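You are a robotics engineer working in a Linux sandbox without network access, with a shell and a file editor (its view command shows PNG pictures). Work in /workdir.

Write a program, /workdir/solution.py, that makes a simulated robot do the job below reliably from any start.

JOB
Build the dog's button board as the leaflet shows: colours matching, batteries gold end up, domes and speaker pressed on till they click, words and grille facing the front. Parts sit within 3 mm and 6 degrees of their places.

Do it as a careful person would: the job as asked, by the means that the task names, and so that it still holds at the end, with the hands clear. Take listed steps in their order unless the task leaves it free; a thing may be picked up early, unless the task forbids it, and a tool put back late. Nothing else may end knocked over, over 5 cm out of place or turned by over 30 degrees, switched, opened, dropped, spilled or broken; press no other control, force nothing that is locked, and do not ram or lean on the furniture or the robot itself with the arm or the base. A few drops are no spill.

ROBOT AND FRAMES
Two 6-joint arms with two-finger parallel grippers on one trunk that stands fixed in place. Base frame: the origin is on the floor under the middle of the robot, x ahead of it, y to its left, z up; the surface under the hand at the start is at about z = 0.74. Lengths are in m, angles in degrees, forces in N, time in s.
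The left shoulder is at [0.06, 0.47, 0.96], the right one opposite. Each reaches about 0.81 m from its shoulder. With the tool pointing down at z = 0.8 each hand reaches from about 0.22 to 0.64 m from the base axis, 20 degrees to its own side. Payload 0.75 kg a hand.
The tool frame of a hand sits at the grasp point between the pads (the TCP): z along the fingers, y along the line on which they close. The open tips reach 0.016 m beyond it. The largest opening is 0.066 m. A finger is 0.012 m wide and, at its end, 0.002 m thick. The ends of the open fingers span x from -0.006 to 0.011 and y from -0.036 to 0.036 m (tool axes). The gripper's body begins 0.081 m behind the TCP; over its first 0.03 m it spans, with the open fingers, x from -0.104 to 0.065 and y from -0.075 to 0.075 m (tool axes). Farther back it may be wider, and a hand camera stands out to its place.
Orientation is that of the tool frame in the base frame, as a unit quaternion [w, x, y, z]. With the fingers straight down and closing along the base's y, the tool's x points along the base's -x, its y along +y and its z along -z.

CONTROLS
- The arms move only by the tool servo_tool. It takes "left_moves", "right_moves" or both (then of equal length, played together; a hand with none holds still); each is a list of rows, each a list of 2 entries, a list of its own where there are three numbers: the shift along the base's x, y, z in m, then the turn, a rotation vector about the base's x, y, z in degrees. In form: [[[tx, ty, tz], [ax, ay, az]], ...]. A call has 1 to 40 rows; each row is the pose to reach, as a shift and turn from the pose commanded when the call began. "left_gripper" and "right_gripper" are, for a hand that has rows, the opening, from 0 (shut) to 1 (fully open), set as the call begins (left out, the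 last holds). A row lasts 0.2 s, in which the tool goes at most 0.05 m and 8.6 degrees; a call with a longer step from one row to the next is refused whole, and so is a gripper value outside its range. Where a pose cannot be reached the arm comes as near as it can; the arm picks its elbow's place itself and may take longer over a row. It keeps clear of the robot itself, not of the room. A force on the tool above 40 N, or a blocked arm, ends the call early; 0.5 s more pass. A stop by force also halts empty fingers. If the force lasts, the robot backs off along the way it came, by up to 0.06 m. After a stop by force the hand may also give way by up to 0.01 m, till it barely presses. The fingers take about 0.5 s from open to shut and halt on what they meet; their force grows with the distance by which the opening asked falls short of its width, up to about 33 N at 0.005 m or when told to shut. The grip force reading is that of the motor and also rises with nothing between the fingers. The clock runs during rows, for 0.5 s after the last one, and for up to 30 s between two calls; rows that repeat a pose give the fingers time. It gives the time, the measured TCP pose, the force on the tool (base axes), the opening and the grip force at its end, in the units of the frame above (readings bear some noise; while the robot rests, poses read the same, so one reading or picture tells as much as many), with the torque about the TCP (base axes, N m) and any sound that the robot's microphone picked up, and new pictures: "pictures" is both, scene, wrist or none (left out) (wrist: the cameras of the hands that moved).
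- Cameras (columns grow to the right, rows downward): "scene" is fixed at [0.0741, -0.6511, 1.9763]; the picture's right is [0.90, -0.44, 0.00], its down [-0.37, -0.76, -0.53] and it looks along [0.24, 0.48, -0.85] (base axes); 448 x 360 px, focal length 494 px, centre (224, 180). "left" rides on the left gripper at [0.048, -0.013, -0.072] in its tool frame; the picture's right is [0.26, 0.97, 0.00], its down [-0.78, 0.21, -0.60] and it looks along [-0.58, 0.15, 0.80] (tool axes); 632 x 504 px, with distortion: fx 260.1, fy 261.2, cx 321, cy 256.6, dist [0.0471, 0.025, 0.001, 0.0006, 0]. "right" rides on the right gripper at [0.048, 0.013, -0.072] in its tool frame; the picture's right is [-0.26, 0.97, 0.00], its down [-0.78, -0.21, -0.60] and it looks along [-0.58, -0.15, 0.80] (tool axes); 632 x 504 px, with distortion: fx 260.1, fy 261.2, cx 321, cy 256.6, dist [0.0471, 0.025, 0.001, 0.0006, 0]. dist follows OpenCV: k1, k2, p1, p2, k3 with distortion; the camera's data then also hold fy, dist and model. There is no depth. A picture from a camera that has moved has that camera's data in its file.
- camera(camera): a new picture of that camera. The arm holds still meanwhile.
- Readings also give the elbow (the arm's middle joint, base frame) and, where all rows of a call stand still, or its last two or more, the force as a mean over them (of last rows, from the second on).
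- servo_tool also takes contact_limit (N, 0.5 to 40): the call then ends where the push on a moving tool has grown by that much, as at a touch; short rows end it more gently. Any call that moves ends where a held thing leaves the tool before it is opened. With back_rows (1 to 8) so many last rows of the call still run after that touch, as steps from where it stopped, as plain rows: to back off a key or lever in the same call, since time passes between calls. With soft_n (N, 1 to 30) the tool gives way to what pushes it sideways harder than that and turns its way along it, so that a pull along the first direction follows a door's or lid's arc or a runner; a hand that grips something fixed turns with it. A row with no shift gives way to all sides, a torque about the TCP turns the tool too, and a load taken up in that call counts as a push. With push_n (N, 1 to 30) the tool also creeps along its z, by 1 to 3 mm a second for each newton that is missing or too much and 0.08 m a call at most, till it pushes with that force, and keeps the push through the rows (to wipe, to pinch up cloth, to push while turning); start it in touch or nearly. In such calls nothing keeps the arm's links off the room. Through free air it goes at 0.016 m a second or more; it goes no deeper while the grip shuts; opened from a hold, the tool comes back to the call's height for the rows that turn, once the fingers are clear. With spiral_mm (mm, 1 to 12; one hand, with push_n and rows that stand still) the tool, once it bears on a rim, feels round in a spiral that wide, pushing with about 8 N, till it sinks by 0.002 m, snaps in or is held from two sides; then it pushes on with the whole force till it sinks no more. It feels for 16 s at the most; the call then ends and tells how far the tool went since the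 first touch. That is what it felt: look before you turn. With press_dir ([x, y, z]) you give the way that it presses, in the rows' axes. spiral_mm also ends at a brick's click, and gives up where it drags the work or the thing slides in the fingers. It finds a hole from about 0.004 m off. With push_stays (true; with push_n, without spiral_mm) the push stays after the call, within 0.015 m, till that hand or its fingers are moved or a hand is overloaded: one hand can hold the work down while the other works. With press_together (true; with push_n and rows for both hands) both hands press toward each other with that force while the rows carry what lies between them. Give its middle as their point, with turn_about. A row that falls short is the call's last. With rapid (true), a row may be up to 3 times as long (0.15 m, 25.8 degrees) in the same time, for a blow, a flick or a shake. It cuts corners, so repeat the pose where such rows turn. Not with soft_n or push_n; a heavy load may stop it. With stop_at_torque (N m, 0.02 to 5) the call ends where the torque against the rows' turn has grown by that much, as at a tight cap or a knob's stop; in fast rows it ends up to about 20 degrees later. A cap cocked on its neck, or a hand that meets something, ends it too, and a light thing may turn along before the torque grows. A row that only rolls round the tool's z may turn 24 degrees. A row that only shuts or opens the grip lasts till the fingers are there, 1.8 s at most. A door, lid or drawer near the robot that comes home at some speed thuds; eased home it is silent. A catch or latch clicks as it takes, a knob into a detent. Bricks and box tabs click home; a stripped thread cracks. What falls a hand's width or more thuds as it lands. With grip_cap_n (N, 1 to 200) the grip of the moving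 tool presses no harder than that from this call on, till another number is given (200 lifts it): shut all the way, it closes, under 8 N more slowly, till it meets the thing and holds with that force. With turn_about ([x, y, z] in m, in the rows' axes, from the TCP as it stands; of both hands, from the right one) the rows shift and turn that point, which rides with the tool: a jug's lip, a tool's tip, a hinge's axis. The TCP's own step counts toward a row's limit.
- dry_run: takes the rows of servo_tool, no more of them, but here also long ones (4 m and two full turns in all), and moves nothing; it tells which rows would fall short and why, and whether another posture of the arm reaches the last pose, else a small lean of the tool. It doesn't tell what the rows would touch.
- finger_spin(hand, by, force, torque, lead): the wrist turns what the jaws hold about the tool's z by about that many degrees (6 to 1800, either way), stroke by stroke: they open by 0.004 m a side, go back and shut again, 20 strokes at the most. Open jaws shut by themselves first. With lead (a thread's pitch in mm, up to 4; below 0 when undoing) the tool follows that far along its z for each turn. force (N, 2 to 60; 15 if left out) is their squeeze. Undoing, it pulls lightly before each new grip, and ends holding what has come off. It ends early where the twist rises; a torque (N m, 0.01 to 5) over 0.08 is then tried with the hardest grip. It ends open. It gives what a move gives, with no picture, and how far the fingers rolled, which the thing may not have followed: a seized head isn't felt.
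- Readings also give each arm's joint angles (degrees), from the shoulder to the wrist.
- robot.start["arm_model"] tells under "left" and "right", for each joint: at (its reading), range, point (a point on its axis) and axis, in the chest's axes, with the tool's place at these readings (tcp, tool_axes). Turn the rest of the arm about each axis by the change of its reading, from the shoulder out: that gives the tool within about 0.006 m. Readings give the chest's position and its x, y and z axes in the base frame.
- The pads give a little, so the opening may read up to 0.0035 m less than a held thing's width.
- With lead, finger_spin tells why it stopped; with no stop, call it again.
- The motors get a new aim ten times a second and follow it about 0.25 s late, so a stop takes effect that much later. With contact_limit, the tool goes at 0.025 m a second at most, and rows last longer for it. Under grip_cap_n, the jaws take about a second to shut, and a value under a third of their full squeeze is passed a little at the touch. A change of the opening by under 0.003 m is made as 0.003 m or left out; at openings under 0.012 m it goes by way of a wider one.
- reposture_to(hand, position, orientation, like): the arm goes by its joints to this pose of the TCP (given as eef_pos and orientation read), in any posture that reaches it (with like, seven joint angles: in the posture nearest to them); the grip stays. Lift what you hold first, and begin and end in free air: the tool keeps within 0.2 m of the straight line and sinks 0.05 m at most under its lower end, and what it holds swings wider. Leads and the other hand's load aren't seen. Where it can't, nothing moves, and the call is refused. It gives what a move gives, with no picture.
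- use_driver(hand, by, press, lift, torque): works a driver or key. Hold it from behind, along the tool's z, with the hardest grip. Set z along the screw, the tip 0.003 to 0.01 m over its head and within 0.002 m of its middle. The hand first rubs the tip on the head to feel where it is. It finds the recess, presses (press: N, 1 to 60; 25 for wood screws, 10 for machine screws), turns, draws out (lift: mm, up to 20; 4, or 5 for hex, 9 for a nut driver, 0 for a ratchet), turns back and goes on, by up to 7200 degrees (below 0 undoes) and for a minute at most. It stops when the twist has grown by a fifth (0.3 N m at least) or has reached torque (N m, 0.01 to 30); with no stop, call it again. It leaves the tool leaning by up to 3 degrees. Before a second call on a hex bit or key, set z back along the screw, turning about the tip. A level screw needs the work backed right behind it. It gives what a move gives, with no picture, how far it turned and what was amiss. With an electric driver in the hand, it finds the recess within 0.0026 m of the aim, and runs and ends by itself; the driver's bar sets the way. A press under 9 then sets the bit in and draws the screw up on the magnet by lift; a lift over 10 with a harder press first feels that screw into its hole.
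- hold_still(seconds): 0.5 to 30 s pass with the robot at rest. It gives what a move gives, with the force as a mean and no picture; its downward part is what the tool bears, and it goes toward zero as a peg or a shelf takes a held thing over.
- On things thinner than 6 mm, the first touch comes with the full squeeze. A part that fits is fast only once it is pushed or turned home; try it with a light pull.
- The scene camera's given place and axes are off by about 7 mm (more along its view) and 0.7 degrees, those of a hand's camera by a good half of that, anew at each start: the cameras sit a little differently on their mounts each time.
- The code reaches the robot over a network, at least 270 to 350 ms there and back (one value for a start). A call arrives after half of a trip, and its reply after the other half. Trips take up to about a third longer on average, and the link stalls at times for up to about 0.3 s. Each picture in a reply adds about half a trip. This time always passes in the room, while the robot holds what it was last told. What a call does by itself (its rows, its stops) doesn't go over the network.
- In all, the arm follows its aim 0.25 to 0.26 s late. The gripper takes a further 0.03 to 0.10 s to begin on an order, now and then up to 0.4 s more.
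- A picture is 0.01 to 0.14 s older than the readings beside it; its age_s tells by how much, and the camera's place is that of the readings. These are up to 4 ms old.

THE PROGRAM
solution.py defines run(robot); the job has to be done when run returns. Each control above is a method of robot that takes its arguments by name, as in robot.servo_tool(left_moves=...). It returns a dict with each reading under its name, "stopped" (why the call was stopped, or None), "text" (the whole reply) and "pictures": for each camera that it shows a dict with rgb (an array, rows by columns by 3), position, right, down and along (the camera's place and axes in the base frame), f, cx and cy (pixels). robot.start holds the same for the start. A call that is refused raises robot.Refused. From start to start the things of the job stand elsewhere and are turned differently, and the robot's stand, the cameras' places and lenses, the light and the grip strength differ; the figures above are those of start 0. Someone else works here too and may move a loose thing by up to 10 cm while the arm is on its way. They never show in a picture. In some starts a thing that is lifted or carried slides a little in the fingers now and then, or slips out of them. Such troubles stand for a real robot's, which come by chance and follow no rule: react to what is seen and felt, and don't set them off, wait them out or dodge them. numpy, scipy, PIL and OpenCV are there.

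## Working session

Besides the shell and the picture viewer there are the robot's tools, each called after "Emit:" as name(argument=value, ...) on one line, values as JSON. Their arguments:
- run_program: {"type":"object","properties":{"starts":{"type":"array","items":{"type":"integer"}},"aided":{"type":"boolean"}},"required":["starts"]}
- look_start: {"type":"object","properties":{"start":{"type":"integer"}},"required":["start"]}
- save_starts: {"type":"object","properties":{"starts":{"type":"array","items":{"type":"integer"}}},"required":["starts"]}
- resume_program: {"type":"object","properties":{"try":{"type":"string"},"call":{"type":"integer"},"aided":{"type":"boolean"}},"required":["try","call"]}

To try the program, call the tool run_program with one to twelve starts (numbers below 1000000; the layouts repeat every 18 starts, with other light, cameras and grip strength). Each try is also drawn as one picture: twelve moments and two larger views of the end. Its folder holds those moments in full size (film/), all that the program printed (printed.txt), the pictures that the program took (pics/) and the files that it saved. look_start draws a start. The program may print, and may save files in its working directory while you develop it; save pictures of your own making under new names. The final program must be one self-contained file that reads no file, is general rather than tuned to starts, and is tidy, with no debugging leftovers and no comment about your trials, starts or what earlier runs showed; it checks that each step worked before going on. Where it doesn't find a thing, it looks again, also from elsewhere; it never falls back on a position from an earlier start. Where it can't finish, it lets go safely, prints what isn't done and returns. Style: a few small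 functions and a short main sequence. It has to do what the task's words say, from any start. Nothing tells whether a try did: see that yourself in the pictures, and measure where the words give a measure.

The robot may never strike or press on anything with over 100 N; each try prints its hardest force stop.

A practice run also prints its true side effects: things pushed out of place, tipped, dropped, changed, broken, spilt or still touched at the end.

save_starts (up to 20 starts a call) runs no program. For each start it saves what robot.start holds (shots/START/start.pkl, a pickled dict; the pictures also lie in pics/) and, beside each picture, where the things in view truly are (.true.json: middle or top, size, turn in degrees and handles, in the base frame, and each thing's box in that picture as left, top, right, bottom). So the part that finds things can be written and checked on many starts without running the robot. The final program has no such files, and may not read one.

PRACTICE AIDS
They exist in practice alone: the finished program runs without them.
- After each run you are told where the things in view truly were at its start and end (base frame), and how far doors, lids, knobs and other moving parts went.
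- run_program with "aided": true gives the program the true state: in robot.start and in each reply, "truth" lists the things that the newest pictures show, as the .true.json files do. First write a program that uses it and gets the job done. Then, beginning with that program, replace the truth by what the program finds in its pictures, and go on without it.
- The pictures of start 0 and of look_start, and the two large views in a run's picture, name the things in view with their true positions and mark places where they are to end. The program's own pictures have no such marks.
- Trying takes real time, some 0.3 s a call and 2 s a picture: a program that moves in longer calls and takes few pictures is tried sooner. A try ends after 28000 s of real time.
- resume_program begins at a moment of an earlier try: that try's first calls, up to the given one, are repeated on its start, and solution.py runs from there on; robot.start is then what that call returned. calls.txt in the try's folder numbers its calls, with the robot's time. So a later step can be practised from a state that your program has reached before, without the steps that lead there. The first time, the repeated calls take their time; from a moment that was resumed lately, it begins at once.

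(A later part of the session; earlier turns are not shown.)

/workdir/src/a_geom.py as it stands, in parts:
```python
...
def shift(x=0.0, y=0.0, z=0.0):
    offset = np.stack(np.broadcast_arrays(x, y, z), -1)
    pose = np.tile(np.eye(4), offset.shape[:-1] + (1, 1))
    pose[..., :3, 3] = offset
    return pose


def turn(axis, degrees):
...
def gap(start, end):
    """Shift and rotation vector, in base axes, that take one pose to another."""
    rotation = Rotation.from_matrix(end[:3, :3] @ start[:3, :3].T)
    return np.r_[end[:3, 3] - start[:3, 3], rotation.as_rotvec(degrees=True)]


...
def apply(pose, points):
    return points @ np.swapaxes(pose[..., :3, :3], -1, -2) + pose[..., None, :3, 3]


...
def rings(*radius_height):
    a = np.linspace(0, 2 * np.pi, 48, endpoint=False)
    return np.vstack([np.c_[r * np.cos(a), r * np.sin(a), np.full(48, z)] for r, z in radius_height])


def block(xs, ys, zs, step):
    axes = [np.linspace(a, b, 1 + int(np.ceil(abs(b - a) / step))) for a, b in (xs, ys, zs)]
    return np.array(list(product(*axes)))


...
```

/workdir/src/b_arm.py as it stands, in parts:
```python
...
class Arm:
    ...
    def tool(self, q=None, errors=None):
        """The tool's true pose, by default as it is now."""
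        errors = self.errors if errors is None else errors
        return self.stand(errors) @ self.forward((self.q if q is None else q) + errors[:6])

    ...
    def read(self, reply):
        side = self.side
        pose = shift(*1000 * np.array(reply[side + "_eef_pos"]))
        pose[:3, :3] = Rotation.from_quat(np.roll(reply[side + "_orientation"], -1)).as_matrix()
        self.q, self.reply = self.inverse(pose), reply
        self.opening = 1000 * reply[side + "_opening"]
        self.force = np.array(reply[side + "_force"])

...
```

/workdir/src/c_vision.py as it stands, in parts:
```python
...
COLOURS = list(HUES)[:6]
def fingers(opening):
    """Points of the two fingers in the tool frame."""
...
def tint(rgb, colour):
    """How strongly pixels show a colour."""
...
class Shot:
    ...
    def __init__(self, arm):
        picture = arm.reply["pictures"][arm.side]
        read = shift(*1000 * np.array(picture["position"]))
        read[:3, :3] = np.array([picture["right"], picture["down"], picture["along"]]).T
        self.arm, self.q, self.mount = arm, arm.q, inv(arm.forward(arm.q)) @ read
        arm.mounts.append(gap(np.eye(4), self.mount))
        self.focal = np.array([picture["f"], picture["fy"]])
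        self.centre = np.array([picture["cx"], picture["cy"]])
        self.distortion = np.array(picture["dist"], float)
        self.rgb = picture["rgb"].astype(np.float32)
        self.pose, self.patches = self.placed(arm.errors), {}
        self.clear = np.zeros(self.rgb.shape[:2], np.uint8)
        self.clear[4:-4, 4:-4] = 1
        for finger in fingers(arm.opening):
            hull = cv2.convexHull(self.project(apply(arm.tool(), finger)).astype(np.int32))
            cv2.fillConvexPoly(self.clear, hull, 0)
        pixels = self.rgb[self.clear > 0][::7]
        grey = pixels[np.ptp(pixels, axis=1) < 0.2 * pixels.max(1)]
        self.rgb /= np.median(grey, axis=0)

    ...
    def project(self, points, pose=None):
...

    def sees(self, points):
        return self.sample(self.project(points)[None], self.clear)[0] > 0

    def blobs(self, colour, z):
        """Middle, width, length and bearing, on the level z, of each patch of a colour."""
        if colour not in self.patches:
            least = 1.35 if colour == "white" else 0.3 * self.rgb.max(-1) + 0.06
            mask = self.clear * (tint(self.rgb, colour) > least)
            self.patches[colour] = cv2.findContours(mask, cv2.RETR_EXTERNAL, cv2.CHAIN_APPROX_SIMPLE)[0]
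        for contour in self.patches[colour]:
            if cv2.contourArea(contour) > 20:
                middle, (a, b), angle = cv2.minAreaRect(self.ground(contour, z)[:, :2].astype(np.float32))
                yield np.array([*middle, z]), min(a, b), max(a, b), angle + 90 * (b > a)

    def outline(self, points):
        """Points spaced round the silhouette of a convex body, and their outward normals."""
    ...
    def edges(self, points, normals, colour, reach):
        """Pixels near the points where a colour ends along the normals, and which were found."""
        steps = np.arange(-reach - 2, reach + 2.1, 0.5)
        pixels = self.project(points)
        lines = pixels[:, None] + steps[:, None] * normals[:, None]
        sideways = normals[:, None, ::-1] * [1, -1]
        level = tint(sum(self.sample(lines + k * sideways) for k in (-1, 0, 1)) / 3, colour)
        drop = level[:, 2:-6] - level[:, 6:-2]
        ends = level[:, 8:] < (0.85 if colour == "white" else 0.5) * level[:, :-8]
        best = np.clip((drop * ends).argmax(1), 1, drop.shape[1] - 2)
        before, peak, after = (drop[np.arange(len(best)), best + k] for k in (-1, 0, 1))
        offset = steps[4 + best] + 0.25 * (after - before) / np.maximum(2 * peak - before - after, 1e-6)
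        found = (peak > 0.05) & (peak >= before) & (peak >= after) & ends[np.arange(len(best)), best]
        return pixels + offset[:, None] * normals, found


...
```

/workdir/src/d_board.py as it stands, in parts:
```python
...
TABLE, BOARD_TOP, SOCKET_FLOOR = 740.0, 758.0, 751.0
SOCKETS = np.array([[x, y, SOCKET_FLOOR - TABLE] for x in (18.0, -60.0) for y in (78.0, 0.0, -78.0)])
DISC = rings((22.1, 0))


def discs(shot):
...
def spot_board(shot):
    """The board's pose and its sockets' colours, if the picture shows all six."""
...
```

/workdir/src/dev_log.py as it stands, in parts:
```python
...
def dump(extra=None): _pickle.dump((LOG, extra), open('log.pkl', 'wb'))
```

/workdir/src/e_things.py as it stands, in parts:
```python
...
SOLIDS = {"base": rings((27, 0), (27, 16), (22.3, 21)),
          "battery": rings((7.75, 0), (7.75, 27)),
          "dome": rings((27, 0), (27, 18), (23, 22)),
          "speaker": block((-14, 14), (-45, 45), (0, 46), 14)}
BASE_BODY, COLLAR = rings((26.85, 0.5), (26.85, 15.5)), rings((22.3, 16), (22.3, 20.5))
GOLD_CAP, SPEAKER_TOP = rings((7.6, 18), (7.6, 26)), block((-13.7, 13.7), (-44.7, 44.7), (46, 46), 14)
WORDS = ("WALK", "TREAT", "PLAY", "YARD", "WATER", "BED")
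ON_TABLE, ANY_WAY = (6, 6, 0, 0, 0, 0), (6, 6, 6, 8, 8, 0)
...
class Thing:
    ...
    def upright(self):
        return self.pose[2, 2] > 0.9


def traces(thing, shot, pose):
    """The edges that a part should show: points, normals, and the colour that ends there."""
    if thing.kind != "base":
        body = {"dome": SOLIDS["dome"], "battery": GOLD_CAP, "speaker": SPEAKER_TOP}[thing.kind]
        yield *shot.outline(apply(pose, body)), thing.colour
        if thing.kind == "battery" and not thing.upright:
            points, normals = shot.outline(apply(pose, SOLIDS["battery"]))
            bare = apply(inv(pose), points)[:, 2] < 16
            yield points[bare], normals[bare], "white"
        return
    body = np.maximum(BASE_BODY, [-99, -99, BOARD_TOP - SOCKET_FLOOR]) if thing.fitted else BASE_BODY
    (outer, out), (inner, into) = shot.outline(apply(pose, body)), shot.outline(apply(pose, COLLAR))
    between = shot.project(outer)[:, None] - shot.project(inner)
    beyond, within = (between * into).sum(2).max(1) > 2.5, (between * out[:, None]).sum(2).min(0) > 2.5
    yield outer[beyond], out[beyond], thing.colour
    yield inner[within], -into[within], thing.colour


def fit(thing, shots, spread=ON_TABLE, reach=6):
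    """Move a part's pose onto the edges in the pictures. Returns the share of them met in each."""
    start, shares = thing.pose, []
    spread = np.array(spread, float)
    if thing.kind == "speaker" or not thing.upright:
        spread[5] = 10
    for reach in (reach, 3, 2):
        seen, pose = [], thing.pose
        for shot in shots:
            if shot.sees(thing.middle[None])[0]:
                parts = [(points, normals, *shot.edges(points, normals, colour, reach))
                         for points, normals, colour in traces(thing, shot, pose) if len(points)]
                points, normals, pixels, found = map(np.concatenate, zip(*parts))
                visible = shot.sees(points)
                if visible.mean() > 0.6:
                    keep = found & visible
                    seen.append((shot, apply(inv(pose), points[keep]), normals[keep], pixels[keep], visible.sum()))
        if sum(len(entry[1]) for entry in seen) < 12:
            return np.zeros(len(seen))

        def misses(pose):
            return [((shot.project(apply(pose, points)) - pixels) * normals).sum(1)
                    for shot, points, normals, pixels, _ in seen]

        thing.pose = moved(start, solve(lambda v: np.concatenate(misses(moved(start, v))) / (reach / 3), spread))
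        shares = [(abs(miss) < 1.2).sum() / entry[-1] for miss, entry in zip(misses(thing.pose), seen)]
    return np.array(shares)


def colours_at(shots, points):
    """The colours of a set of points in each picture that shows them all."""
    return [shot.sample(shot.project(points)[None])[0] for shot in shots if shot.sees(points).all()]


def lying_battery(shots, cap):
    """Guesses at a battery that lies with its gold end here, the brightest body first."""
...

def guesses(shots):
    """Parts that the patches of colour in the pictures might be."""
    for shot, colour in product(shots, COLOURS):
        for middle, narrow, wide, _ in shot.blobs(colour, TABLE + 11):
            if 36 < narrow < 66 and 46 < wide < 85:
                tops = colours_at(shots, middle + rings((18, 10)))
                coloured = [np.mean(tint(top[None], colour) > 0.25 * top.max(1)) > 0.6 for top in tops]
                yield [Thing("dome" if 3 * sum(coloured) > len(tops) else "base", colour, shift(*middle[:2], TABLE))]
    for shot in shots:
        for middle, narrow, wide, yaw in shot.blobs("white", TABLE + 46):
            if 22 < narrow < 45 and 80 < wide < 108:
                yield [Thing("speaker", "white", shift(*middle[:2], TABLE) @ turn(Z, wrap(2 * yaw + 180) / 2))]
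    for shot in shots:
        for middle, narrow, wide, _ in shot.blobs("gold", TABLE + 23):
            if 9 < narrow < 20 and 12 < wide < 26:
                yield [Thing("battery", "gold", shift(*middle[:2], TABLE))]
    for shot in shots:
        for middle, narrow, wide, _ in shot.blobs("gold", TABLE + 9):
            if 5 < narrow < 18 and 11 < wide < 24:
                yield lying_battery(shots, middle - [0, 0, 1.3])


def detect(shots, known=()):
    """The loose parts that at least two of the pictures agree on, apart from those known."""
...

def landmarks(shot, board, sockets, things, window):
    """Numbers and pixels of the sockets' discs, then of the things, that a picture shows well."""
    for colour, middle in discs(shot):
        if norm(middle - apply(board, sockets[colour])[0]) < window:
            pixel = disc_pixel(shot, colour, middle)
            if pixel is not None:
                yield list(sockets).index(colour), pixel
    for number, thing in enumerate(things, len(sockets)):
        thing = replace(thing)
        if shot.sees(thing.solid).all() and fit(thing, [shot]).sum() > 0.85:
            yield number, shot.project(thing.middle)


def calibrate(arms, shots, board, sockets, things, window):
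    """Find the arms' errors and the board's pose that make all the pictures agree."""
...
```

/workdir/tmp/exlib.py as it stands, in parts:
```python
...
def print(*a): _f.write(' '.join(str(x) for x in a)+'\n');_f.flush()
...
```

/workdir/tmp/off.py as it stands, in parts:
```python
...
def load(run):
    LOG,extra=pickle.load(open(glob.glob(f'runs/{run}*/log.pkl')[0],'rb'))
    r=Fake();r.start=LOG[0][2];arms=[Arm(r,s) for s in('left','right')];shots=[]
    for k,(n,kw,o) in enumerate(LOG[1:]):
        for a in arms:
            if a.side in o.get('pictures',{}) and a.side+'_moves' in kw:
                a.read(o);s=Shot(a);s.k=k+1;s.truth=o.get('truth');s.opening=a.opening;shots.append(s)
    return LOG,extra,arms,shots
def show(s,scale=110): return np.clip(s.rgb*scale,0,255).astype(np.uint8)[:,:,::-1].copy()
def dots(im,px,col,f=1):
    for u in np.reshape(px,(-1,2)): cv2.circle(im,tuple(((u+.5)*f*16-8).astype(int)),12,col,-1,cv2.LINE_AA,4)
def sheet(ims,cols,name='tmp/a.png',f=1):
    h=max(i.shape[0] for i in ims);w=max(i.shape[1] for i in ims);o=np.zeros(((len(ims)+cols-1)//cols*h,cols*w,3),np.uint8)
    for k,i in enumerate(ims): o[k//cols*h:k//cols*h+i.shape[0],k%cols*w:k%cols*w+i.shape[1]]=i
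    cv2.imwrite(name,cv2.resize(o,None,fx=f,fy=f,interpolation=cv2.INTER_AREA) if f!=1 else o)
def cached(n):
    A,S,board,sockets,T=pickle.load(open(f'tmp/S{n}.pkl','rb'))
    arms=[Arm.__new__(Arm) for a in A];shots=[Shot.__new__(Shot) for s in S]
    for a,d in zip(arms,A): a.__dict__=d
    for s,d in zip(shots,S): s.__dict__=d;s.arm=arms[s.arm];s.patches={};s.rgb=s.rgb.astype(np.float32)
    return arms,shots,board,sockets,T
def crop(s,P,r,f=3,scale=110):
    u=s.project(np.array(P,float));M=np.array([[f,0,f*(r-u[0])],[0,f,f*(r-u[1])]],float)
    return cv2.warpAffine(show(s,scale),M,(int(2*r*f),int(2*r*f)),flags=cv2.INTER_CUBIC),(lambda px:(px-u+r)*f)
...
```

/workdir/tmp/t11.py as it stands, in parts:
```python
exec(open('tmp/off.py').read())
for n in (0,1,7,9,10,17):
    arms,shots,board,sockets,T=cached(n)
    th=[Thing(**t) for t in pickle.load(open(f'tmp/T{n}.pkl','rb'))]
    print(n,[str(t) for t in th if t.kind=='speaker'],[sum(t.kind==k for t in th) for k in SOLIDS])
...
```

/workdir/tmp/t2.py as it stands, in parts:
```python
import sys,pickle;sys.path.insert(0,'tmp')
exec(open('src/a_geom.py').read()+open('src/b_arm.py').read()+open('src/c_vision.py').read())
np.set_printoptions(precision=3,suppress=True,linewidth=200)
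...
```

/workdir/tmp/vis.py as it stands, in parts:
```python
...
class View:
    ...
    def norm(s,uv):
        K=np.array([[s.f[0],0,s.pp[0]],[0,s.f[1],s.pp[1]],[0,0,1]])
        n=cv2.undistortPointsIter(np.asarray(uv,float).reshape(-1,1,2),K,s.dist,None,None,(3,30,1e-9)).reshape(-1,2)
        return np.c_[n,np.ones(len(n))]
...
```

Emit:
run_program(starts=[0,2,4,7,10,12,13], aided=true)

```text
start 0: the program ran to its end; ended at 136 s after 71 calls; force stops 0; side effects: none; picture: runs/010_start0/film.png
truly, at the start (base frame, m): button board middle [0.52, -0.01, 0.749], turned -90.0 degrees; red button base middle [0.528, 0.161, 0.75], turned -83.0 degrees; short battery middle [0.423, 0.262, 0.753], turned 5.0 degrees; yellow button base middle [0.413, 0.175, 0.75], turned -7.0 degrees; short battery middle [0.322, 0.044, 0.753], turned -102.0 degrees; blue button base middle [0.66, 0.317, 0.75], turned -119.0 degrees; short battery middle [0.464, 0.242, 0.753], turned -163.0 degrees; green button base middle [0.536, 0.253, 0.75], turned -150.0 degrees; short battery middle [0.342, 0.262, 0.753], turned -103.0 degrees; orange button base middle [0.384, 0.379, 0.75], turned 113.0 degrees; short battery middle [0.47, 0.168, 0.753], turned -21.0 degrees; purple button base middle [0.561, 0.341, 0.75], turned -2.0 degrees; short battery middle [0.365, -0.192, 0.753], turned 132.0 degrees; red dome middle [0.428, -0.309, 0.751], turned -78.0 degrees; yellow dome middle [0.632, -0.312, 0.751], turned -115.0 degrees; blue dome middle [0.428, -0.189, 0.751], turned -79.0 degrees
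truly, at the end (base frame, m): button board middle [0.52, -0.01, 0.749], turned -90.0 degrees; red button base middle [0.528, 0.161, 0.75], turned -83.0 degrees; short battery middle [0.423, 0.262, 0.753], turned 5.0 degrees; yellow button base middle [0.413, 0.175, 0.75], turned -7.0 degrees; short battery middle [0.322, 0.044, 0.753], turned -102.0 degrees; blue button base middle [0.66, 0.317, 0.75], turned -119.0 degrees; short battery middle [0.464, 0.242, 0.753], turned -163.0 degrees; green button base middle [0.536, 0.253, 0.75], turned -150.0 degrees; short battery middle [0.342, 0.262, 0.753], turned -103.0 degrees; orange button base middle [0.384, 0.379, 0.75], turned 113.0 degrees; short battery middle [0.47, 0.168, 0.753], turned -21.0 degrees; purple button base middle [0.561, 0.341, 0.75], turned -2.0 degrees; short battery middle [0.365, -0.192, 0.753], turned 132.0 degrees; red dome middle [0.428, -0.309, 0.751], turned -78.0 degrees; yellow dome middle [0.632, -0.312, 0.751], turned -115.0 degrees; blue dome middle [0.428, -0.189, 0.751], turned -79.0 degrees

start 2: the program ran to its end; ended at 142 s after 71 calls; force stops 0; side effects: none; picture: runs/010_start2/film.png
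truly, at the start (base frame, m): button board middle [0.501, 0.083, 0.749], turned -91.0 degrees; red button base middle [0.591, 0.268, 0.75], turned -88.0 degrees; short battery middle [0.317, 0.314, 0.753], turned 93.0 degrees; yellow button base middle [0.407, 0.283, 0.75], turned 134.0 degrees; short battery middle [0.559, 0.428, 0.753], turned 106.0 degrees; blue button base middle [0.768, 0.365, 0.75], turned 60.0 degrees; short battery middle [0.313, 0.145, 0.753], turned 177.0 degrees; green button base middle [0.493, 0.263, 0.75], turned -83.0 degrees; short battery middle [0.303, 0.078, 0.753], turned -134.0 degrees; orange button base middle [0.595, 0.355, 0.75], turned 132.0 degrees; short battery middle [0.377, -0.199, 0.753], turned 3.0 degrees; purple button base middle [0.398, 0.402, 0.75], turned -166.0 degrees; short battery middle [0.319, -0.239, 0.753], turned -137.0 degrees; red dome middle [0.436, -0.183, 0.751], turned -70.0 degrees; yellow dome middle [0.621, -0.2, 0.751], turned -104.0 degrees; blue dome middle [0.428, -0.097, 0.751], turned -80.0 degrees
truly, at the end (base frame, m): button board middle [0.501, 0.083, 0.749], turned -91.0 degrees; red button base middle [0.591, 0.268, 0.75], turned -88.0 degrees; short battery middle [0.317, 0.314, 0.753], turned 93.0 degrees; yellow button base middle [0.407, 0.283, 0.75], turned 134.0 degrees; short battery middle [0.559, 0.428, 0.753], turned 106.0 degrees; blue button base middle [0.768, 0.365, 0.75], turned 60.0 degrees; short battery middle [0.313, 0.145, 0.753], turned 177.0 degrees; green button base middle [0.493, 0.263, 0.75], turned -83.0 degrees; short battery middle [0.303, 0.078, 0.753], turned -134.0 degrees; orange button base middle [0.595, 0.355, 0.75], turned 132.0 degrees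; short battery middle [0.377, -0.199, 0.753], turned 3.0 degrees; purple button base middle [0.398, 0.402, 0.75], turned -166.0 degrees; short battery middle [0.319, -0.239, 0.753], turned -137.0 degrees; red dome middle [0.436, -0.183, 0.751], turned -70.0 degrees; yellow dome middle [0.621, -0.2, 0.751], turned -104.0 degrees; blue dome middle [0.428, -0.097, 0.751], turned -80.0 degrees

start 4: the program ran to its end; ended at 140 s after 71 calls; force stops 0; side effects: none; picture: runs/010_start4/film.png
truly, at the start (base frame, m): button board middle [0.57, 0.09, 0.749], turned -90.0 degrees; red button base middle [0.649, 0.306, 0.75], turned -81.0 degrees; short battery middle [0.359, 0.004, 0.753], turned -69.0 degrees; yellow button base middle [0.457, 0.412, 0.75], turned -82.0 degrees; short battery middle [0.622, 0.391, 0.753], turned 49.0 degrees; blue button base middle [0.54, 0.294, 0.75], turned -134.0 degrees; short battery middle [0.47, 0.251, 0.753], turned -18.0 degrees; green button base middle [0.454, 0.332, 0.75], turned 12.0 degrees; short battery middle [0.359, -0.177, 0.753], turned 64.0 degrees; orange button base middle [0.555, 0.423, 0.75], turned 41.0 degrees; short battery middle [0.361, -0.085, 0.753], turned 78.0 degrees; purple button base middle [0.736, 0.412, 0.75], turned -12.0 degrees; short battery middle [0.384, 0.253, 0.753], turned -90.0 degrees; red dome middle [0.45, -0.22, 0.751], turned -51.0 degrees; yellow dome middle [0.662, -0.219, 0.751], turned -109.0 degrees; blue dome middle [0.484, -0.084, 0.751], turned -91.0 degrees
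truly, at the end (base frame, m): button board middle [0.57, 0.09, 0.749], turned -90.0 degrees; red button base middle [0.649, 0.306, 0.75], turned -81.0 degrees; short battery middle [0.359, 0.004, 0.753], turned -69.0 degrees; yellow button base middle [0.457, 0.412, 0.75], turned -82.0 degrees; short battery middle [0.622, 0.391, 0.753], turned 49.0 degrees; blue button base middle [0.54, 0.294, 0.75], turned -134.0 degrees; short battery middle [0.47, 0.251, 0.753], turned -18.0 degrees; green button base middle [0.454, 0.332, 0.75], turned 12.0 degrees; short battery middle [0.359, -0.177, 0.753], turned 64.0 degrees; orange button base middle [0.555, 0.423, 0.75], turned 41.0 degrees; short battery middle [0.361, -0.085, 0.753], turned 78.0 degrees; purple button base middle [0.736, 0.412, 0.75], turned -12.0 degrees; short battery middle [0.384, 0.253, 0.753], turned -90.0 degrees; red dome middle [0.45, -0.22, 0.751], turned -51.0 degrees; yellow dome middle [0.662, -0.219, 0.751], turned -109.0 degrees; blue dome middle [0.484, -0.084, 0.751], turned -91.0 degrees

start 7: the program ran to its end; ended at 140 s after 71 calls; force stops 0; side effects: none; picture: runs/010_start7/film.png
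truly, at the start (base frame, m): button board middle [0.52, 0.14, 0.749], turned -90.0 degrees; red button base middle [0.565, 0.33, 0.75], turned -47.0 degrees; short battery middle [0.347, 0.183, 0.757], turned -24.0 degrees; yellow button base middle [0.546, 0.431, 0.75], turned -88.0 degrees; short battery middle [0.391, 0.084, 0.753], turned -166.0 degrees; blue button base middle [0.703, 0.424, 0.75], turned -151.0 degrees; short battery middle [0.372, 0.322, 0.753], turned 6.0 degrees; green button base middle [0.357, 0.38, 0.75], turned -111.0 degrees; short battery middle [0.393, 0.153, 0.748], turned 87.0 degrees; orange button base middle [0.385, 0.48, 0.75], turned -173.0 degrees; short battery middle [0.321, 0.09, 0.753], turned 179.0 degrees; purple button base middle [0.456, 0.324, 0.75], turned -33.0 degrees; short battery middle [0.306, 0.014, 0.753], turned 6.0 degrees; red dome middle [0.424, -0.134, 0.751], turned -63.0 degrees; yellow dome middle [0.616, -0.143, 0.751], turned -133.0 degrees; blue dome middle [0.415, -0.053, 0.751], turned -89.0 degrees
truly, at the end (base frame, m): button board middle [0.52, 0.14, 0.749], turned -90.0 degrees; red button base middle [0.565, 0.33, 0.75], turned -47.0 degrees; short battery middle [0.347, 0.183, 0.757], turned -24.0 degrees; yellow button base middle [0.546, 0.431, 0.75], turned -88.0 degrees; short battery middle [0.391, 0.084, 0.753], turned -166.0 degrees; blue button base middle [0.703, 0.424, 0.75], turned -151.0 degrees; short battery middle [0.372, 0.322, 0.753], turned 6.0 degrees; green button base middle [0.357, 0.38, 0.75], turned -111.0 degrees; short battery middle [0.393, 0.153, 0.748], turned 87.0 degrees; orange button base middle [0.385, 0.48, 0.75], turned -173.0 degrees; short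 battery middle [0.321, 0.09, 0.753], turned 179.0 degrees; purple button base middle [0.456, 0.324, 0.75], turned -33.0 degrees; short battery middle [0.306, 0.014, 0.753], turned 6.0 degrees; red dome middle [0.424, -0.134, 0.751], turned -63.0 degrees; blue dome middle [0.415, -0.053, 0.751], turned -89.0 degrees; green dome middle [0.513, -0.134, 0.751], turned -52.0 degrees

start 10: the program ran to its end; ended at 144 s after 71 calls; force stops 0; side effects: none; picture: runs/010_start10/film.png
truly, at the start (base frame, m): button board middle [0.521, 0.031, 0.749], turned -91.0 degrees; red button base middle [0.592, 0.211, 0.75], turned -81.0 degrees; short battery middle [0.479, 0.272, 0.753], turned 4.0 degrees; yellow button base middle [0.407, 0.253, 0.75], turned -19.0 degrees; short battery middle [0.324, 0.293, 0.753], turned 8.0 degrees; blue button base middle [0.642, 0.306, 0.75], turned -80.0 degrees; short battery middle [0.529, 0.291, 0.753], turned -11.0 degrees; green button base middle [0.624, 0.391, 0.75], turned 41.0 degrees; short battery middle [0.401, 0.192, 0.753], turned -152.0 degrees; orange button base middle [0.504, 0.384, 0.75], turned -60.0 degrees; short battery middle [0.394, -0.015, 0.748], turned -90.0 degrees; purple button base middle [0.364, 0.357, 0.75], turned -155.0 degrees; short battery middle [0.323, 0.134, 0.753], turned 136.0 degrees; red dome middle [0.439, -0.266, 0.751], turned -92.0 degrees; yellow dome middle [0.673, -0.259, 0.751], turned -121.0 degrees; blue dome middle [0.421, -0.16, 0.751], turned -90.0 degrees
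truly, at the end (base frame, m): button board middle [0.521, 0.031, 0.749], turned -91.0 degrees; red button base middle [0.592, 0.211, 0.75], turned -81.0 degrees; short battery middle [0.479, 0.272, 0.753], turned 4.0 degrees; yellow button base middle [0.407, 0.253, 0.75], turned -19.0 degrees; short battery middle [0.324, 0.293, 0.753], turned 8.0 degrees; blue button base middle [0.642, 0.306, 0.75], turned -80.0 degrees; short battery middle [0.529, 0.291, 0.753], turned -11.0 degrees; green button base middle [0.624, 0.391, 0.75], turned 41.0 degrees; short battery middle [0.401, 0.192, 0.753], turned -152.0 degrees; orange button base middle [0.504, 0.384, 0.75], turned -60.0 degrees; short battery middle [0.394, -0.015, 0.748], turned -90.0 degrees; purple button base middle [0.364, 0.357, 0.75], turned -155.0 degrees; short battery middle [0.323, 0.134, 0.753], turned 136.0 degrees; red dome middle [0.439, -0.266, 0.751], turned -92.0 degrees; yellow dome middle [0.673, -0.259, 0.751], turned -121.0 degrees; blue dome middle [0.421, -0.16, 0.751], turned -90.0 degrees

start 12: the program ran to its end; ended at 137 s after 71 calls; force stops 0; side effects: none; picture: runs/010_start12/film.png
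truly, at the start (base frame, m): button board middle [0.52, 0.14, 0.749], turned -90.0 degrees; red button base middle [0.542, 0.5, 0.75], turned 96.0 degrees; short battery middle [0.508, 0.353, 0.753], turned -68.0 degrees; yellow button base middle [0.44, 0.312, 0.75], turned -85.0 degrees; short battery middle [0.406, 0.455, 0.753], turned -20.0 degrees; blue button base middle [0.695, 0.412, 0.75], turned 125.0 degrees; short battery middle [0.39, 0.063, 0.753], turned -85.0 degrees; green button base middle [0.579, 0.34, 0.75], turned -82.0 degrees; short battery middle [0.384, 0.314, 0.753], turned 180.0 degrees; orange button base middle [0.395, 0.526, 0.75], turned 87.0 degrees; short battery middle [0.305, 0.008, 0.753], turned 140.0 degrees; purple button base middle [0.528, 0.415, 0.75], turned 1.0 degrees; short battery middle [0.326, 0.096, 0.748], turned -89.0 degrees; red dome middle [0.431, -0.152, 0.751], turned -81.0 degrees; yellow dome middle [0.61, -0.141, 0.751], turned -137.0 degrees; blue dome middle [0.435, -0.066, 0.751], turned -92.0 degrees
truly, at the end (base frame, m): button board middle [0.52, 0.14, 0.749], turned -90.0 degrees; red button base middle [0.542, 0.5, 0.75], turned 96.0 degrees; short battery middle [0.508, 0.353, 0.753], turned -68.0 degrees; yellow button base middle [0.44, 0.312, 0.75], turned -85.0 degrees; short battery middle [0.406, 0.455, 0.753], turned -20.0 degrees; blue button base middle [0.695, 0.412, 0.75], turned 125.0 degrees; short battery middle [0.39, 0.063, 0.753], turned -85.0 degrees; green button base middle [0.579, 0.34, 0.75], turned -82.0 degrees; short battery middle [0.384, 0.314, 0.753], turned 180.0 degrees; orange button base middle [0.395, 0.526, 0.75], turned 87.0 degrees; short battery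 middle [0.305, 0.008, 0.753], turned 140.0 degrees; purple button base middle [0.528, 0.415, 0.75], turned 1.0 degrees; short battery middle [0.326, 0.096, 0.748], turned -89.0 degrees; red dome middle [0.431, -0.152, 0.751], turned -81.0 degrees; yellow dome middle [0.61, -0.141, 0.751], turned -137.0 degrees; blue dome middle [0.435, -0.066, 0.751], turned -92.0 degrees

start 13: the program ran to its end; ended at 142 s after 71 calls; force stops 0; side effects: none; picture: runs/010_start13/film.png
truly, at the start (base frame, m): button board middle [0.52, 0.04, 0.749], turned -90.0 degrees; red button base middle [0.587, 0.274, 0.75], turned -116.0 degrees; short battery middle [0.358, 0.292, 0.753], turned -2.0 degrees; yellow button base middle [0.645, 0.386, 0.75], turned 1.0 degrees; short battery middle [0.39, -0.091, 0.753], turned 159.0 degrees; blue button base middle [0.729, 0.306, 0.75], turned -165.0 degrees; short battery middle [0.423, 0.257, 0.753], turned -78.0 degrees; green button base middle [0.484, 0.327, 0.75], turned 84.0 degrees; short battery middle [0.3, 0.116, 0.753], turned 128.0 degrees; orange button base middle [0.572, 0.377, 0.75], turned 7.0 degrees; short battery middle [0.319, 0.007, 0.753], turned 98.0 degrees; purple button base middle [0.389, 0.379, 0.75], turned 21.0 degrees; short battery middle [0.381, 0.071, 0.757], turned 91.0 degrees; red dome middle [0.417, -0.277, 0.751], turned -56.0 degrees; yellow dome middle [0.653, -0.259, 0.751], turned -111.0 degrees; blue dome middle [0.43, -0.159, 0.751], turned -79.0 degrees
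truly, at the end (base frame, m): button board middle [0.52, 0.04, 0.749], turned -90.0 degrees; red button base middle [0.587, 0.274, 0.75], turned -116.0 degrees; yellow button base middle [0.645, 0.386, 0.75], turned 1.0 degrees; short battery middle [0.39, -0.091, 0.753], turned 159.0 degrees; blue button base middle [0.729, 0.306, 0.75], turned -165.0 degrees; green button base middle [0.484, 0.327, 0.75], turned 84.0 degrees; short battery middle [0.3, 0.116, 0.753], turned 128.0 degrees; orange button base middle [0.572, 0.377, 0.75], turned 7.0 degrees; short battery middle [0.319, 0.007, 0.753], turned 98.0 degrees; purple button base middle [0.389, 0.379, 0.75], turned 21.0 degrees; short battery middle [0.381, 0.071, 0.757], turned 91.0 degrees; red dome middle [0.417, -0.277, 0.751], turned -56.0 degrees; yellow dome middle [0.653, -0.259, 0.751], turned -111.0 degrees; blue dome middle [0.43, -0.159, 0.751], turned -79.0 degrees; green dome middle [0.525, -0.259, 0.751], turned -75.0 degrees; orange dome middle [0.513, -0.147, 0.751], turned -105.0 degrees
```

```bash
cd /workdir; cat > tmp/t6.py <<'E'
exec(open('tmp/off.py').read())
for run in sys.argv[1:]:
    LOG,M,arms,shots=load(run+'/../'+run);n=run[9:]
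    for s in shots:
        got=spot_board(s)
        if got:break
    board,sockets=got;t0=time.time()
    for w in (40,8): board=calibrate(arms,shots,board,sockets,[],w)
    t1=time.time();th=detect(shots);t2=time.time()
    board=calibrate(arms,shots,board,sockets,[t for t in th if t.kind in('base','dome')],6);t3=time.time()
    T={}
    for s in shots:
        for t in s.truth or []: T[(t['name'],tuple(t['centre']))]=t
    print(run,len(shots),[sum(t.kind==k for t in th) for k in SOLIDS],np.diff([t0,t1,t2,t3]),gap(np.eye(4),board)[[0,1,5]],[t['centre'] for t in T.values() if t['name']=='button board'],[(t['centre'],t['size'],t.get('yaw_deg')) for t in T.values() if 'speak' in t['name']])
    for s in shots: s.rgb=s.rgb.astype(np.float16)
    for a in arms: a.robot=None;a.reply=None
    pickle.dump(([a.__dict__ for a in arms],[{**s.__dict__,'arm':arms.index(s.arm)} for s in shots],board,sockets,list(T.values())),open(f'tmp/S{n}.pkl','wb'))
    pickle.dump([t.__dict__ for t in th],open(f'tmp/T{n}.pkl','wb'))
E
export OMP_NUM_THREADS=1; (python3 tmp/t6.py 010_start{0,2,4,7} > tmp/o1.txt & python3 tmp/t6.py 010_start{10,12,13} > tmp/o2.txt; wait); cat tmp/o1.txt tmp/o2.txt; grep -h "no " runs/010*/dbg.txt | sort | uniq -c
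```

```text
010_start0 33 [6, 6, 6, 0] [ 9.4 13.   6.6] [516.   -8.5   0.2] [[0.52, -0.01, 0.749]] []
010_start2 33 [5, 5, 6, 0] [ 7.8 11.7  7. ] [493.8  85.   -0.6] [[0.501, 0.083, 0.749]] []
010_start4 33 [6, 5, 6, 1] [ 8.7 11.2  7.5] [566.   96.5   0.7] [[0.57, 0.09, 0.749]] []
010_start7 33 [6, 6, 6, 0] [ 6.6 13.4  8. ] [519.2 136.8  -0.3] [[0.52, 0.14, 0.749]] []
010_start10 33 [6, 6, 6, 1] [ 9.1 16.1  8.6] [518.7  26.8  -1. ] [[0.521, 0.031, 0.749]] []
010_start12 33 [6, 6, 6, 1] [ 6.6 15.5  7.2] [516.7 137.4  -0.2] [[0.52, 0.14, 0.749]] []
010_start13 33 [6, 5, 6, 0] [ 7.7 12.   9. ] [521.5  43.4   0.5] [[0.52, 0.04, 0.749]] []
```

```bash
cd /workdir && cat > tmp/t12.py <<'E'
exec(open('tmp/off.py').read())
ims=[]
for n,kind in ((2,'base'),(2,'battery'),(4,'battery'),(13,'battery'),(7,'speaker'),(13,'speaker')):
    arms,shots,board,sockets,T=cached(n)
    th=[Thing(**t) for t in pickle.load(open(f'tmp/T{n}.pkl','rb'))]
    tb=np.array([t['centre'] for t in T if t['name']=='button board'][0])*1000
    if kind=='speaker': P=apply(board,np.array([-170,-240,30.]))[0]
    else:
        c=[np.array(x['centre'])*1000-tb*[1,1,0]+board[:3,3]*[1,1,0] for x in T if kind in x['name']]
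        P=max(c,key=lambda p:min(norm(t.middle-p) for t in th if t.kind==kind))
    c=[s for s in shots if s.sees(np.array([P],float))[0]]
    c.sort(key=lambda s:norm(s.pose[:3,3]-P));print(n,kind,P,len(c))
    for k in range(7):
        if k>=len(c): ims.append(np.zeros((240,240,3),np.uint8));continue
        s=c[k];r=int((90 if kind=='speaker' else 45)*260/norm(s.pose[:3,3]-P)*1.1)
        im,_=crop(s,P,r,121/r,scale=90); ims.append(im[:240,:240])
sheet(ims,7)
E
python3 tmp/t12.py
```

```text
2 base [760.8 367.  750. ] 8
2 battery [309.8 316.  753. ] 3
4 battery [ 355.  -170.5  753. ] 2
13 battery [301.5 119.4 753. ] 8
7 speaker [ 348.1 -102.4  769.8] 4
13 speaker [ 353.5 -198.   769.8] 2
```

View /workdir/tmp/a.png

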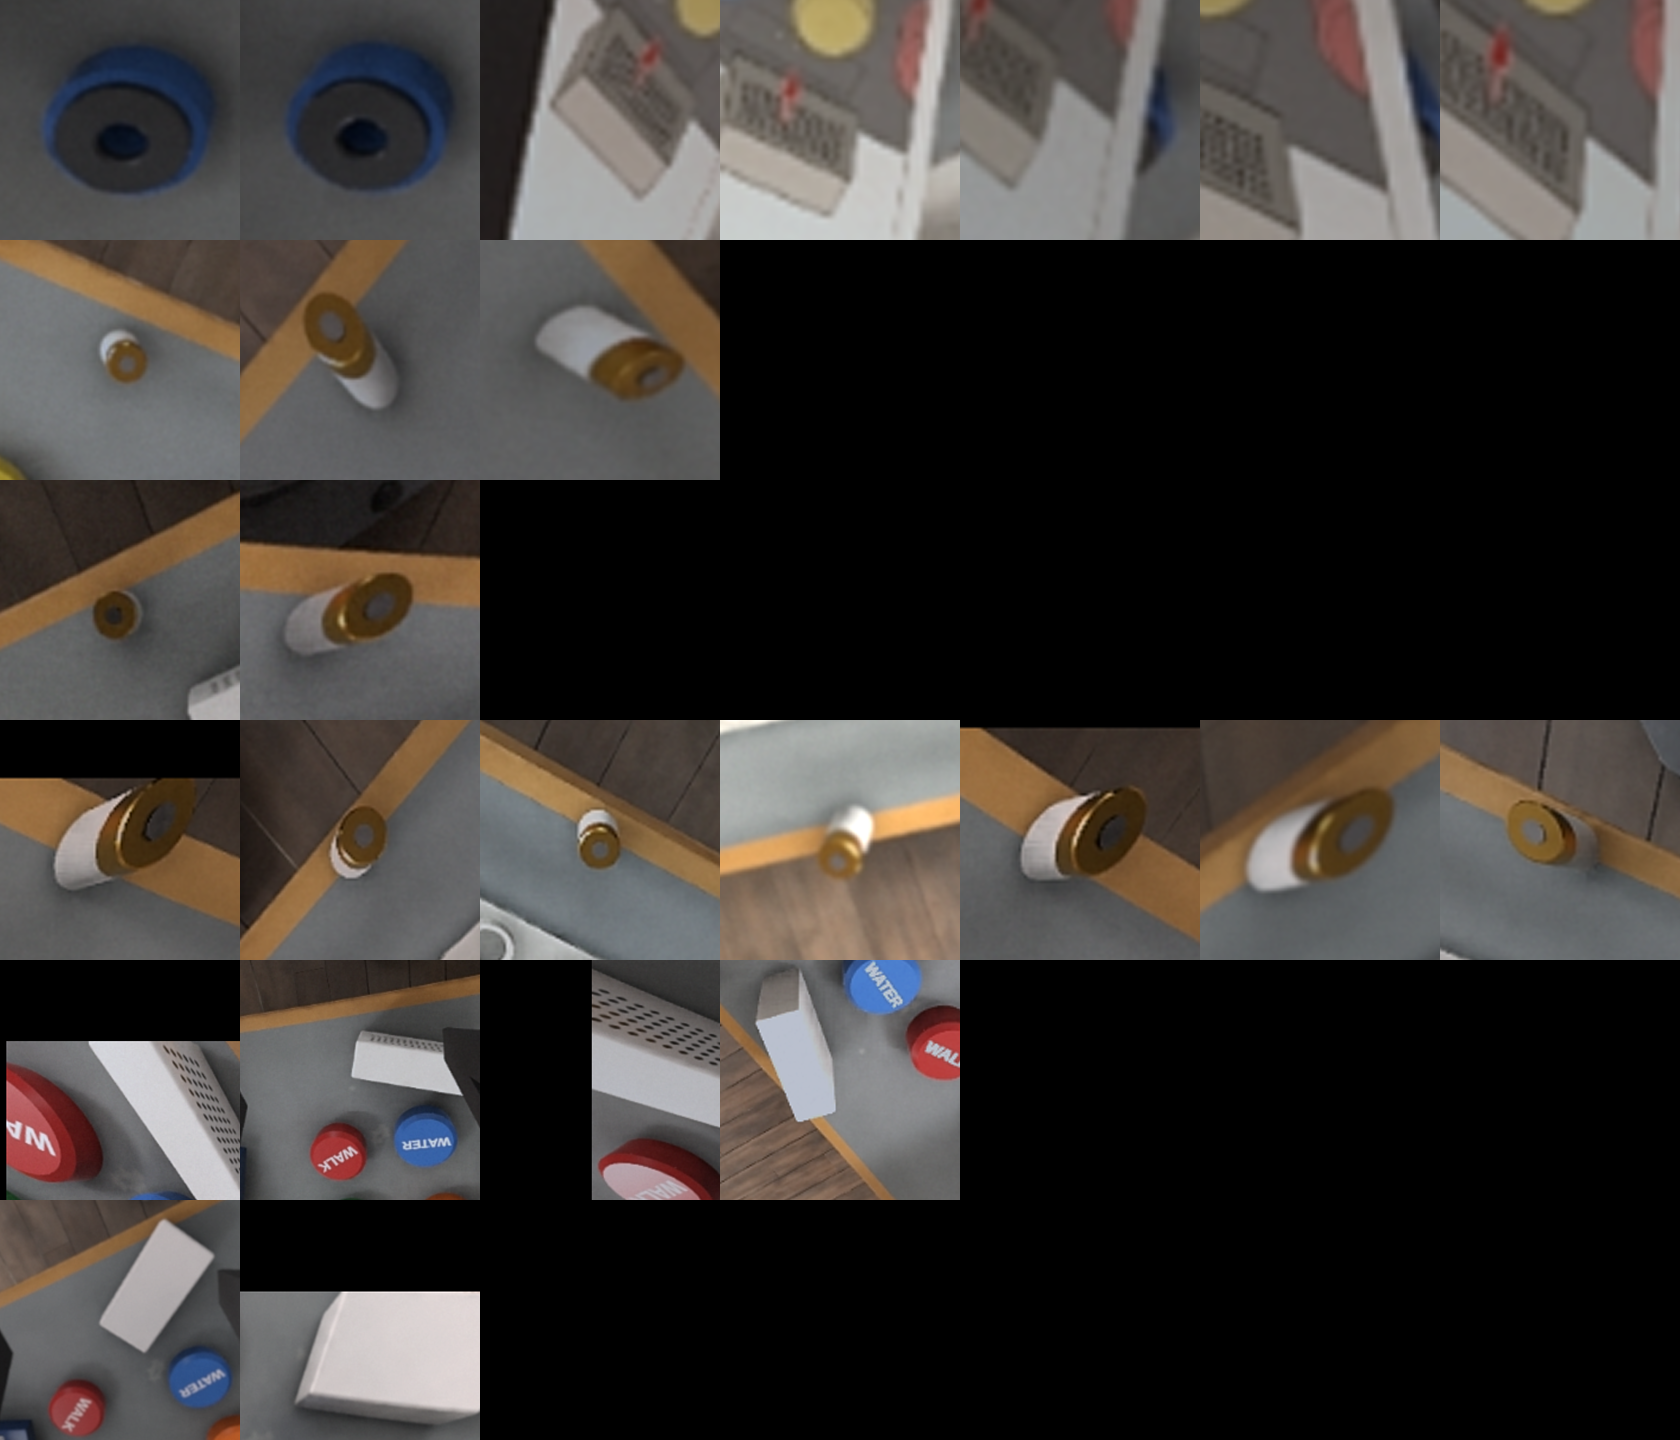

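```bash
cd /workdir && python3 - <<'E'
import re
p='src/c_vision.py';s=open(p).read()
s=s.replace('''        for finger in fingers(arm.opening):
            hull = cv2.convexHull(self.project(apply(arm.tool(), finger)).astype(np.int32))
            cv2.fillConvexPoly(self.clear, hull, 0)
''','''        for finger in fingers(arm.opening):
            self.blank(self.clear, apply(arm.tool(), finger))
''')
s=s.replace('''    def sees(self, points):''','''    def blank(self, mask, points):
        """Clear the silhouette of a convex body in a mask."""
        ahead = points[(points - self.pose[:3, 3]) @ self.pose[:3, 2] > 5]
        if len(ahead):
            cv2.fillConvexPoly(mask, cv2.convexHull(self.project(ahead).astype(np.int32)), 0)

    def sees(self, points):''')
s=s.replace('''        """Middle, width, length and bearing, on the level z, of each patch of a colour."""''','''        """Middle, width, length and bearing, on the level z, of each patch of a colour or hole in it."""''')
s=s.replace("cv2.RETR_EXTERNAL","cv2.RETR_LIST")
s=s.replace('''        ends = level[:, 8:] < (0.85 if colour == "white" else 0.5) * level[:, :-8]
''','''        ends = level[:, 8:] < 0.5 * level[:, :-8]
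        if colour == "white":       # its faces may be lighter or darker than what is next to them
            drop, ends = abs(drop), np.maximum(level[:, 8:], level[:, :-8]) > 0.7
''')
open(p,'w').write(s)

p='src/e_things.py';s=open(p).read()
s=s.replace('''GOLD_CAP, SPEAKER_TOP = rings((7.6, 18), (7.6, 26)), block((-13.7, 13.7), (-44.7, 44.7), (46, 46), 14)
''','''GOLD_CAP, NUB = rings((7.6, 18), (7.6, 26)), rings((3.0, 26), (3.0, 27))
''')
a=s.index('def traces');b=s.index('def fit')
s=s[:a]+'''def traces(thing, shot, pose):
    """The edges that a part should show: points, normals, and the colour that ends there."""
    eye = apply(inv(pose), shot.pose[:3, 3])[0]
    if thing.kind == "dome":
        yield *shot.outline(apply(pose, SOLIDS["dome"])), thing.colour
    elif thing.kind == "base":
        body = np.maximum(BASE_BODY, [-99, -99, BOARD_TOP - SOCKET_FLOOR]) if thing.fitted else BASE_BODY
        (outer, out), (inner, into) = shot.outline(apply(pose, body)), shot.outline(apply(pose, COLLAR))
        between = shot.project(outer)[:, None] - shot.project(inner)
        beyond, within = (between * into).sum(2).max(1) > 2.5, (between * out[:, None]).sum(2).min(0) > 2.5
        yield outer[beyond], out[beyond], thing.colour
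        yield inner[within], -into[within], thing.colour
    elif thing.kind == "battery":
        yield *shot.outline(apply(pose, GOLD_CAP)), "gold"
        if eye[2] > 0.5 * norm(eye):
            points, normals = shot.outline(apply(pose, NUB))
            yield points[::2], -normals[::2], "gold"
        else:
            points, normals = shot.outline(apply(pose, SOLIDS["battery"]))
            bare = apply(inv(pose), points)[:, 2] < 16
            yield points[bare], normals[bare], "white"
    else:
        box = SOLIDS["speaker"]
        for axis in (X, Y, Z):
            side = np.clip(eye[axis], box[:, axis].min(), box[:, axis].max())
            if abs(eye[axis] - side) > 0.2 * norm(eye):
                points, normals = shot.outline(apply(pose, box[box[:, axis] == side]))
                high = points[:, 2] > apply(pose, box)[:, 2].min() + 12
                yield points[high], normals[high], "white"


'''+s[b:]
a=s.index('def guesses');b=s.index('def landmarks')
s=s[:a]+'''def resting(kind, way, x, y, yaw=0.0):
    """The pose of a part that rests on the table in this way, with its middle over x, y."""
    points = apply(way, SOLIDS[kind])
    return shift(x, y, TABLE) @ turn(Z, yaw) @ shift(*-points[:, :2].mean(0), -points[:, 2].min()) @ way


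def guesses(shots):
    """Sets of parts that the patches of colour in the pictures might be."""
    for shot, colour in product(shots, COLOURS):
        for middle, narrow, wide, _ in shot.blobs(colour, TABLE + 11):
            if 36 < narrow < 66 and 46 < wide < 85:
                tops = colours_at(shots, middle + rings((18, 10)))
                coloured = [np.mean(tint(top[None], colour) > 0.25 * top.max(1)) > 0.6 for top in tops]
                yield [Thing("dome" if 3 * sum(coloured) > len(tops) else "base", colour, shift(*middle[:2], TABLE))]
    for shot in shots:
        yield [Thing("speaker", "white", resting("speaker", way, *middle[:2], yaw + across))
               for way, across, height, size in SPEAKER_TOPS
               for middle, *sides, yaw in shot.blobs("white", TABLE + height)
               if (abs(np.subtract(sides, size) - 6) < 10).all()]
    for shot in shots:
        for middle, narrow, wide, _ in shot.blobs("gold", TABLE + 25):
            if 5 < narrow < 20 and wide < 26:
                yield [Thing("battery", "gold", shift(*middle[:2], TABLE))]
    for shot in shots:
        for middle, narrow, wide, _ in shot.blobs("gold", TABLE + 9):
            if 5 < narrow < 18 and 11 < wide < 24:
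                yield lying_battery(shots, middle - [0, 0, 1.3])


def detect(shots, known=()):
    """The loose parts that at least two of the pictures agree on, apart from those known."""
    things = []
    for options in guesses(shots):
        best, most = None, 0
        for thing in options:
            if not any(thing.overlaps(other) for other in [*things, *known]):
                shares = fit(thing, shots, (6, 6, 3 if thing.kind == "battery" and thing.upright else 0, 0, 0, 0))
                good = shares[shares > 0.55]
                if len(good) >= max(2, len(shares) / 3) and good.sum() > most:
                    best, most = thing, good.sum()
        if best and not any(best.overlaps(other) for other in [*things, *known]):
            things.append(best)
    return things


'''+s[b:]
s=s.replace('''        return self.pose[2, 2] > 0.9
''','''        return self.pose[2, 2] > 0.9

    def overlaps(self, other):
        return norm((self.middle - other.middle)[:2]) < sum(RADIUS[t.kind] for t in (self, other)) - 1
''')
s=s.replace('''WORDS =''','''RADIUS = {"base": 25, "battery": 8, "dome": 25, "speaker": 17}
UPRIGHT, LYING, ON_END = np.eye(4), turn(Y, -90), turn(X, 90)
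SPEAKER_TOPS = [(UPRIGHT, 90, 46, (28, 90)), (LYING, 90, 28, (46, 90)), (ON_END, 90, 90, (28, 46))]
WORDS =''')
s=s.replace('''                points, normals, pixels, found = map''','''                points, normals, pixels, found = map''')
open(p,'w').write(s)
p='src/d_board.py';s=open(p).read()
s=s.replace('''DISC = rings((22.1, 0))
''','''DISC = rings((22.1, 0))
LEAFLET = shift(122) @ turn(Y, 32) @ np.c_[block((0, 0), (-200, 200), (0, 290), 20), np.ones(336)].T
''') if False else s
open(p,'w').write(s)
E
cat > tmp/t13.py <<'E'
exec(open('tmp/off.py').read())
ims=[]
for n in (0,2,4,7,10,13):
    arms,shots,board,sockets,T=cached(n)
    for k in (1,18):
        s=shots[k];im=show(s,90)
        P=apply(board@shift(122)@turn(Y,32),block((0,0),(-200,200),(0,290),20))
        dots(im,s.project(P),(0,0,255));ims.append(im)
sheet(ims,4,f=0.7)
E
python3 tmp/t13.py
```

```text
(no output)
```

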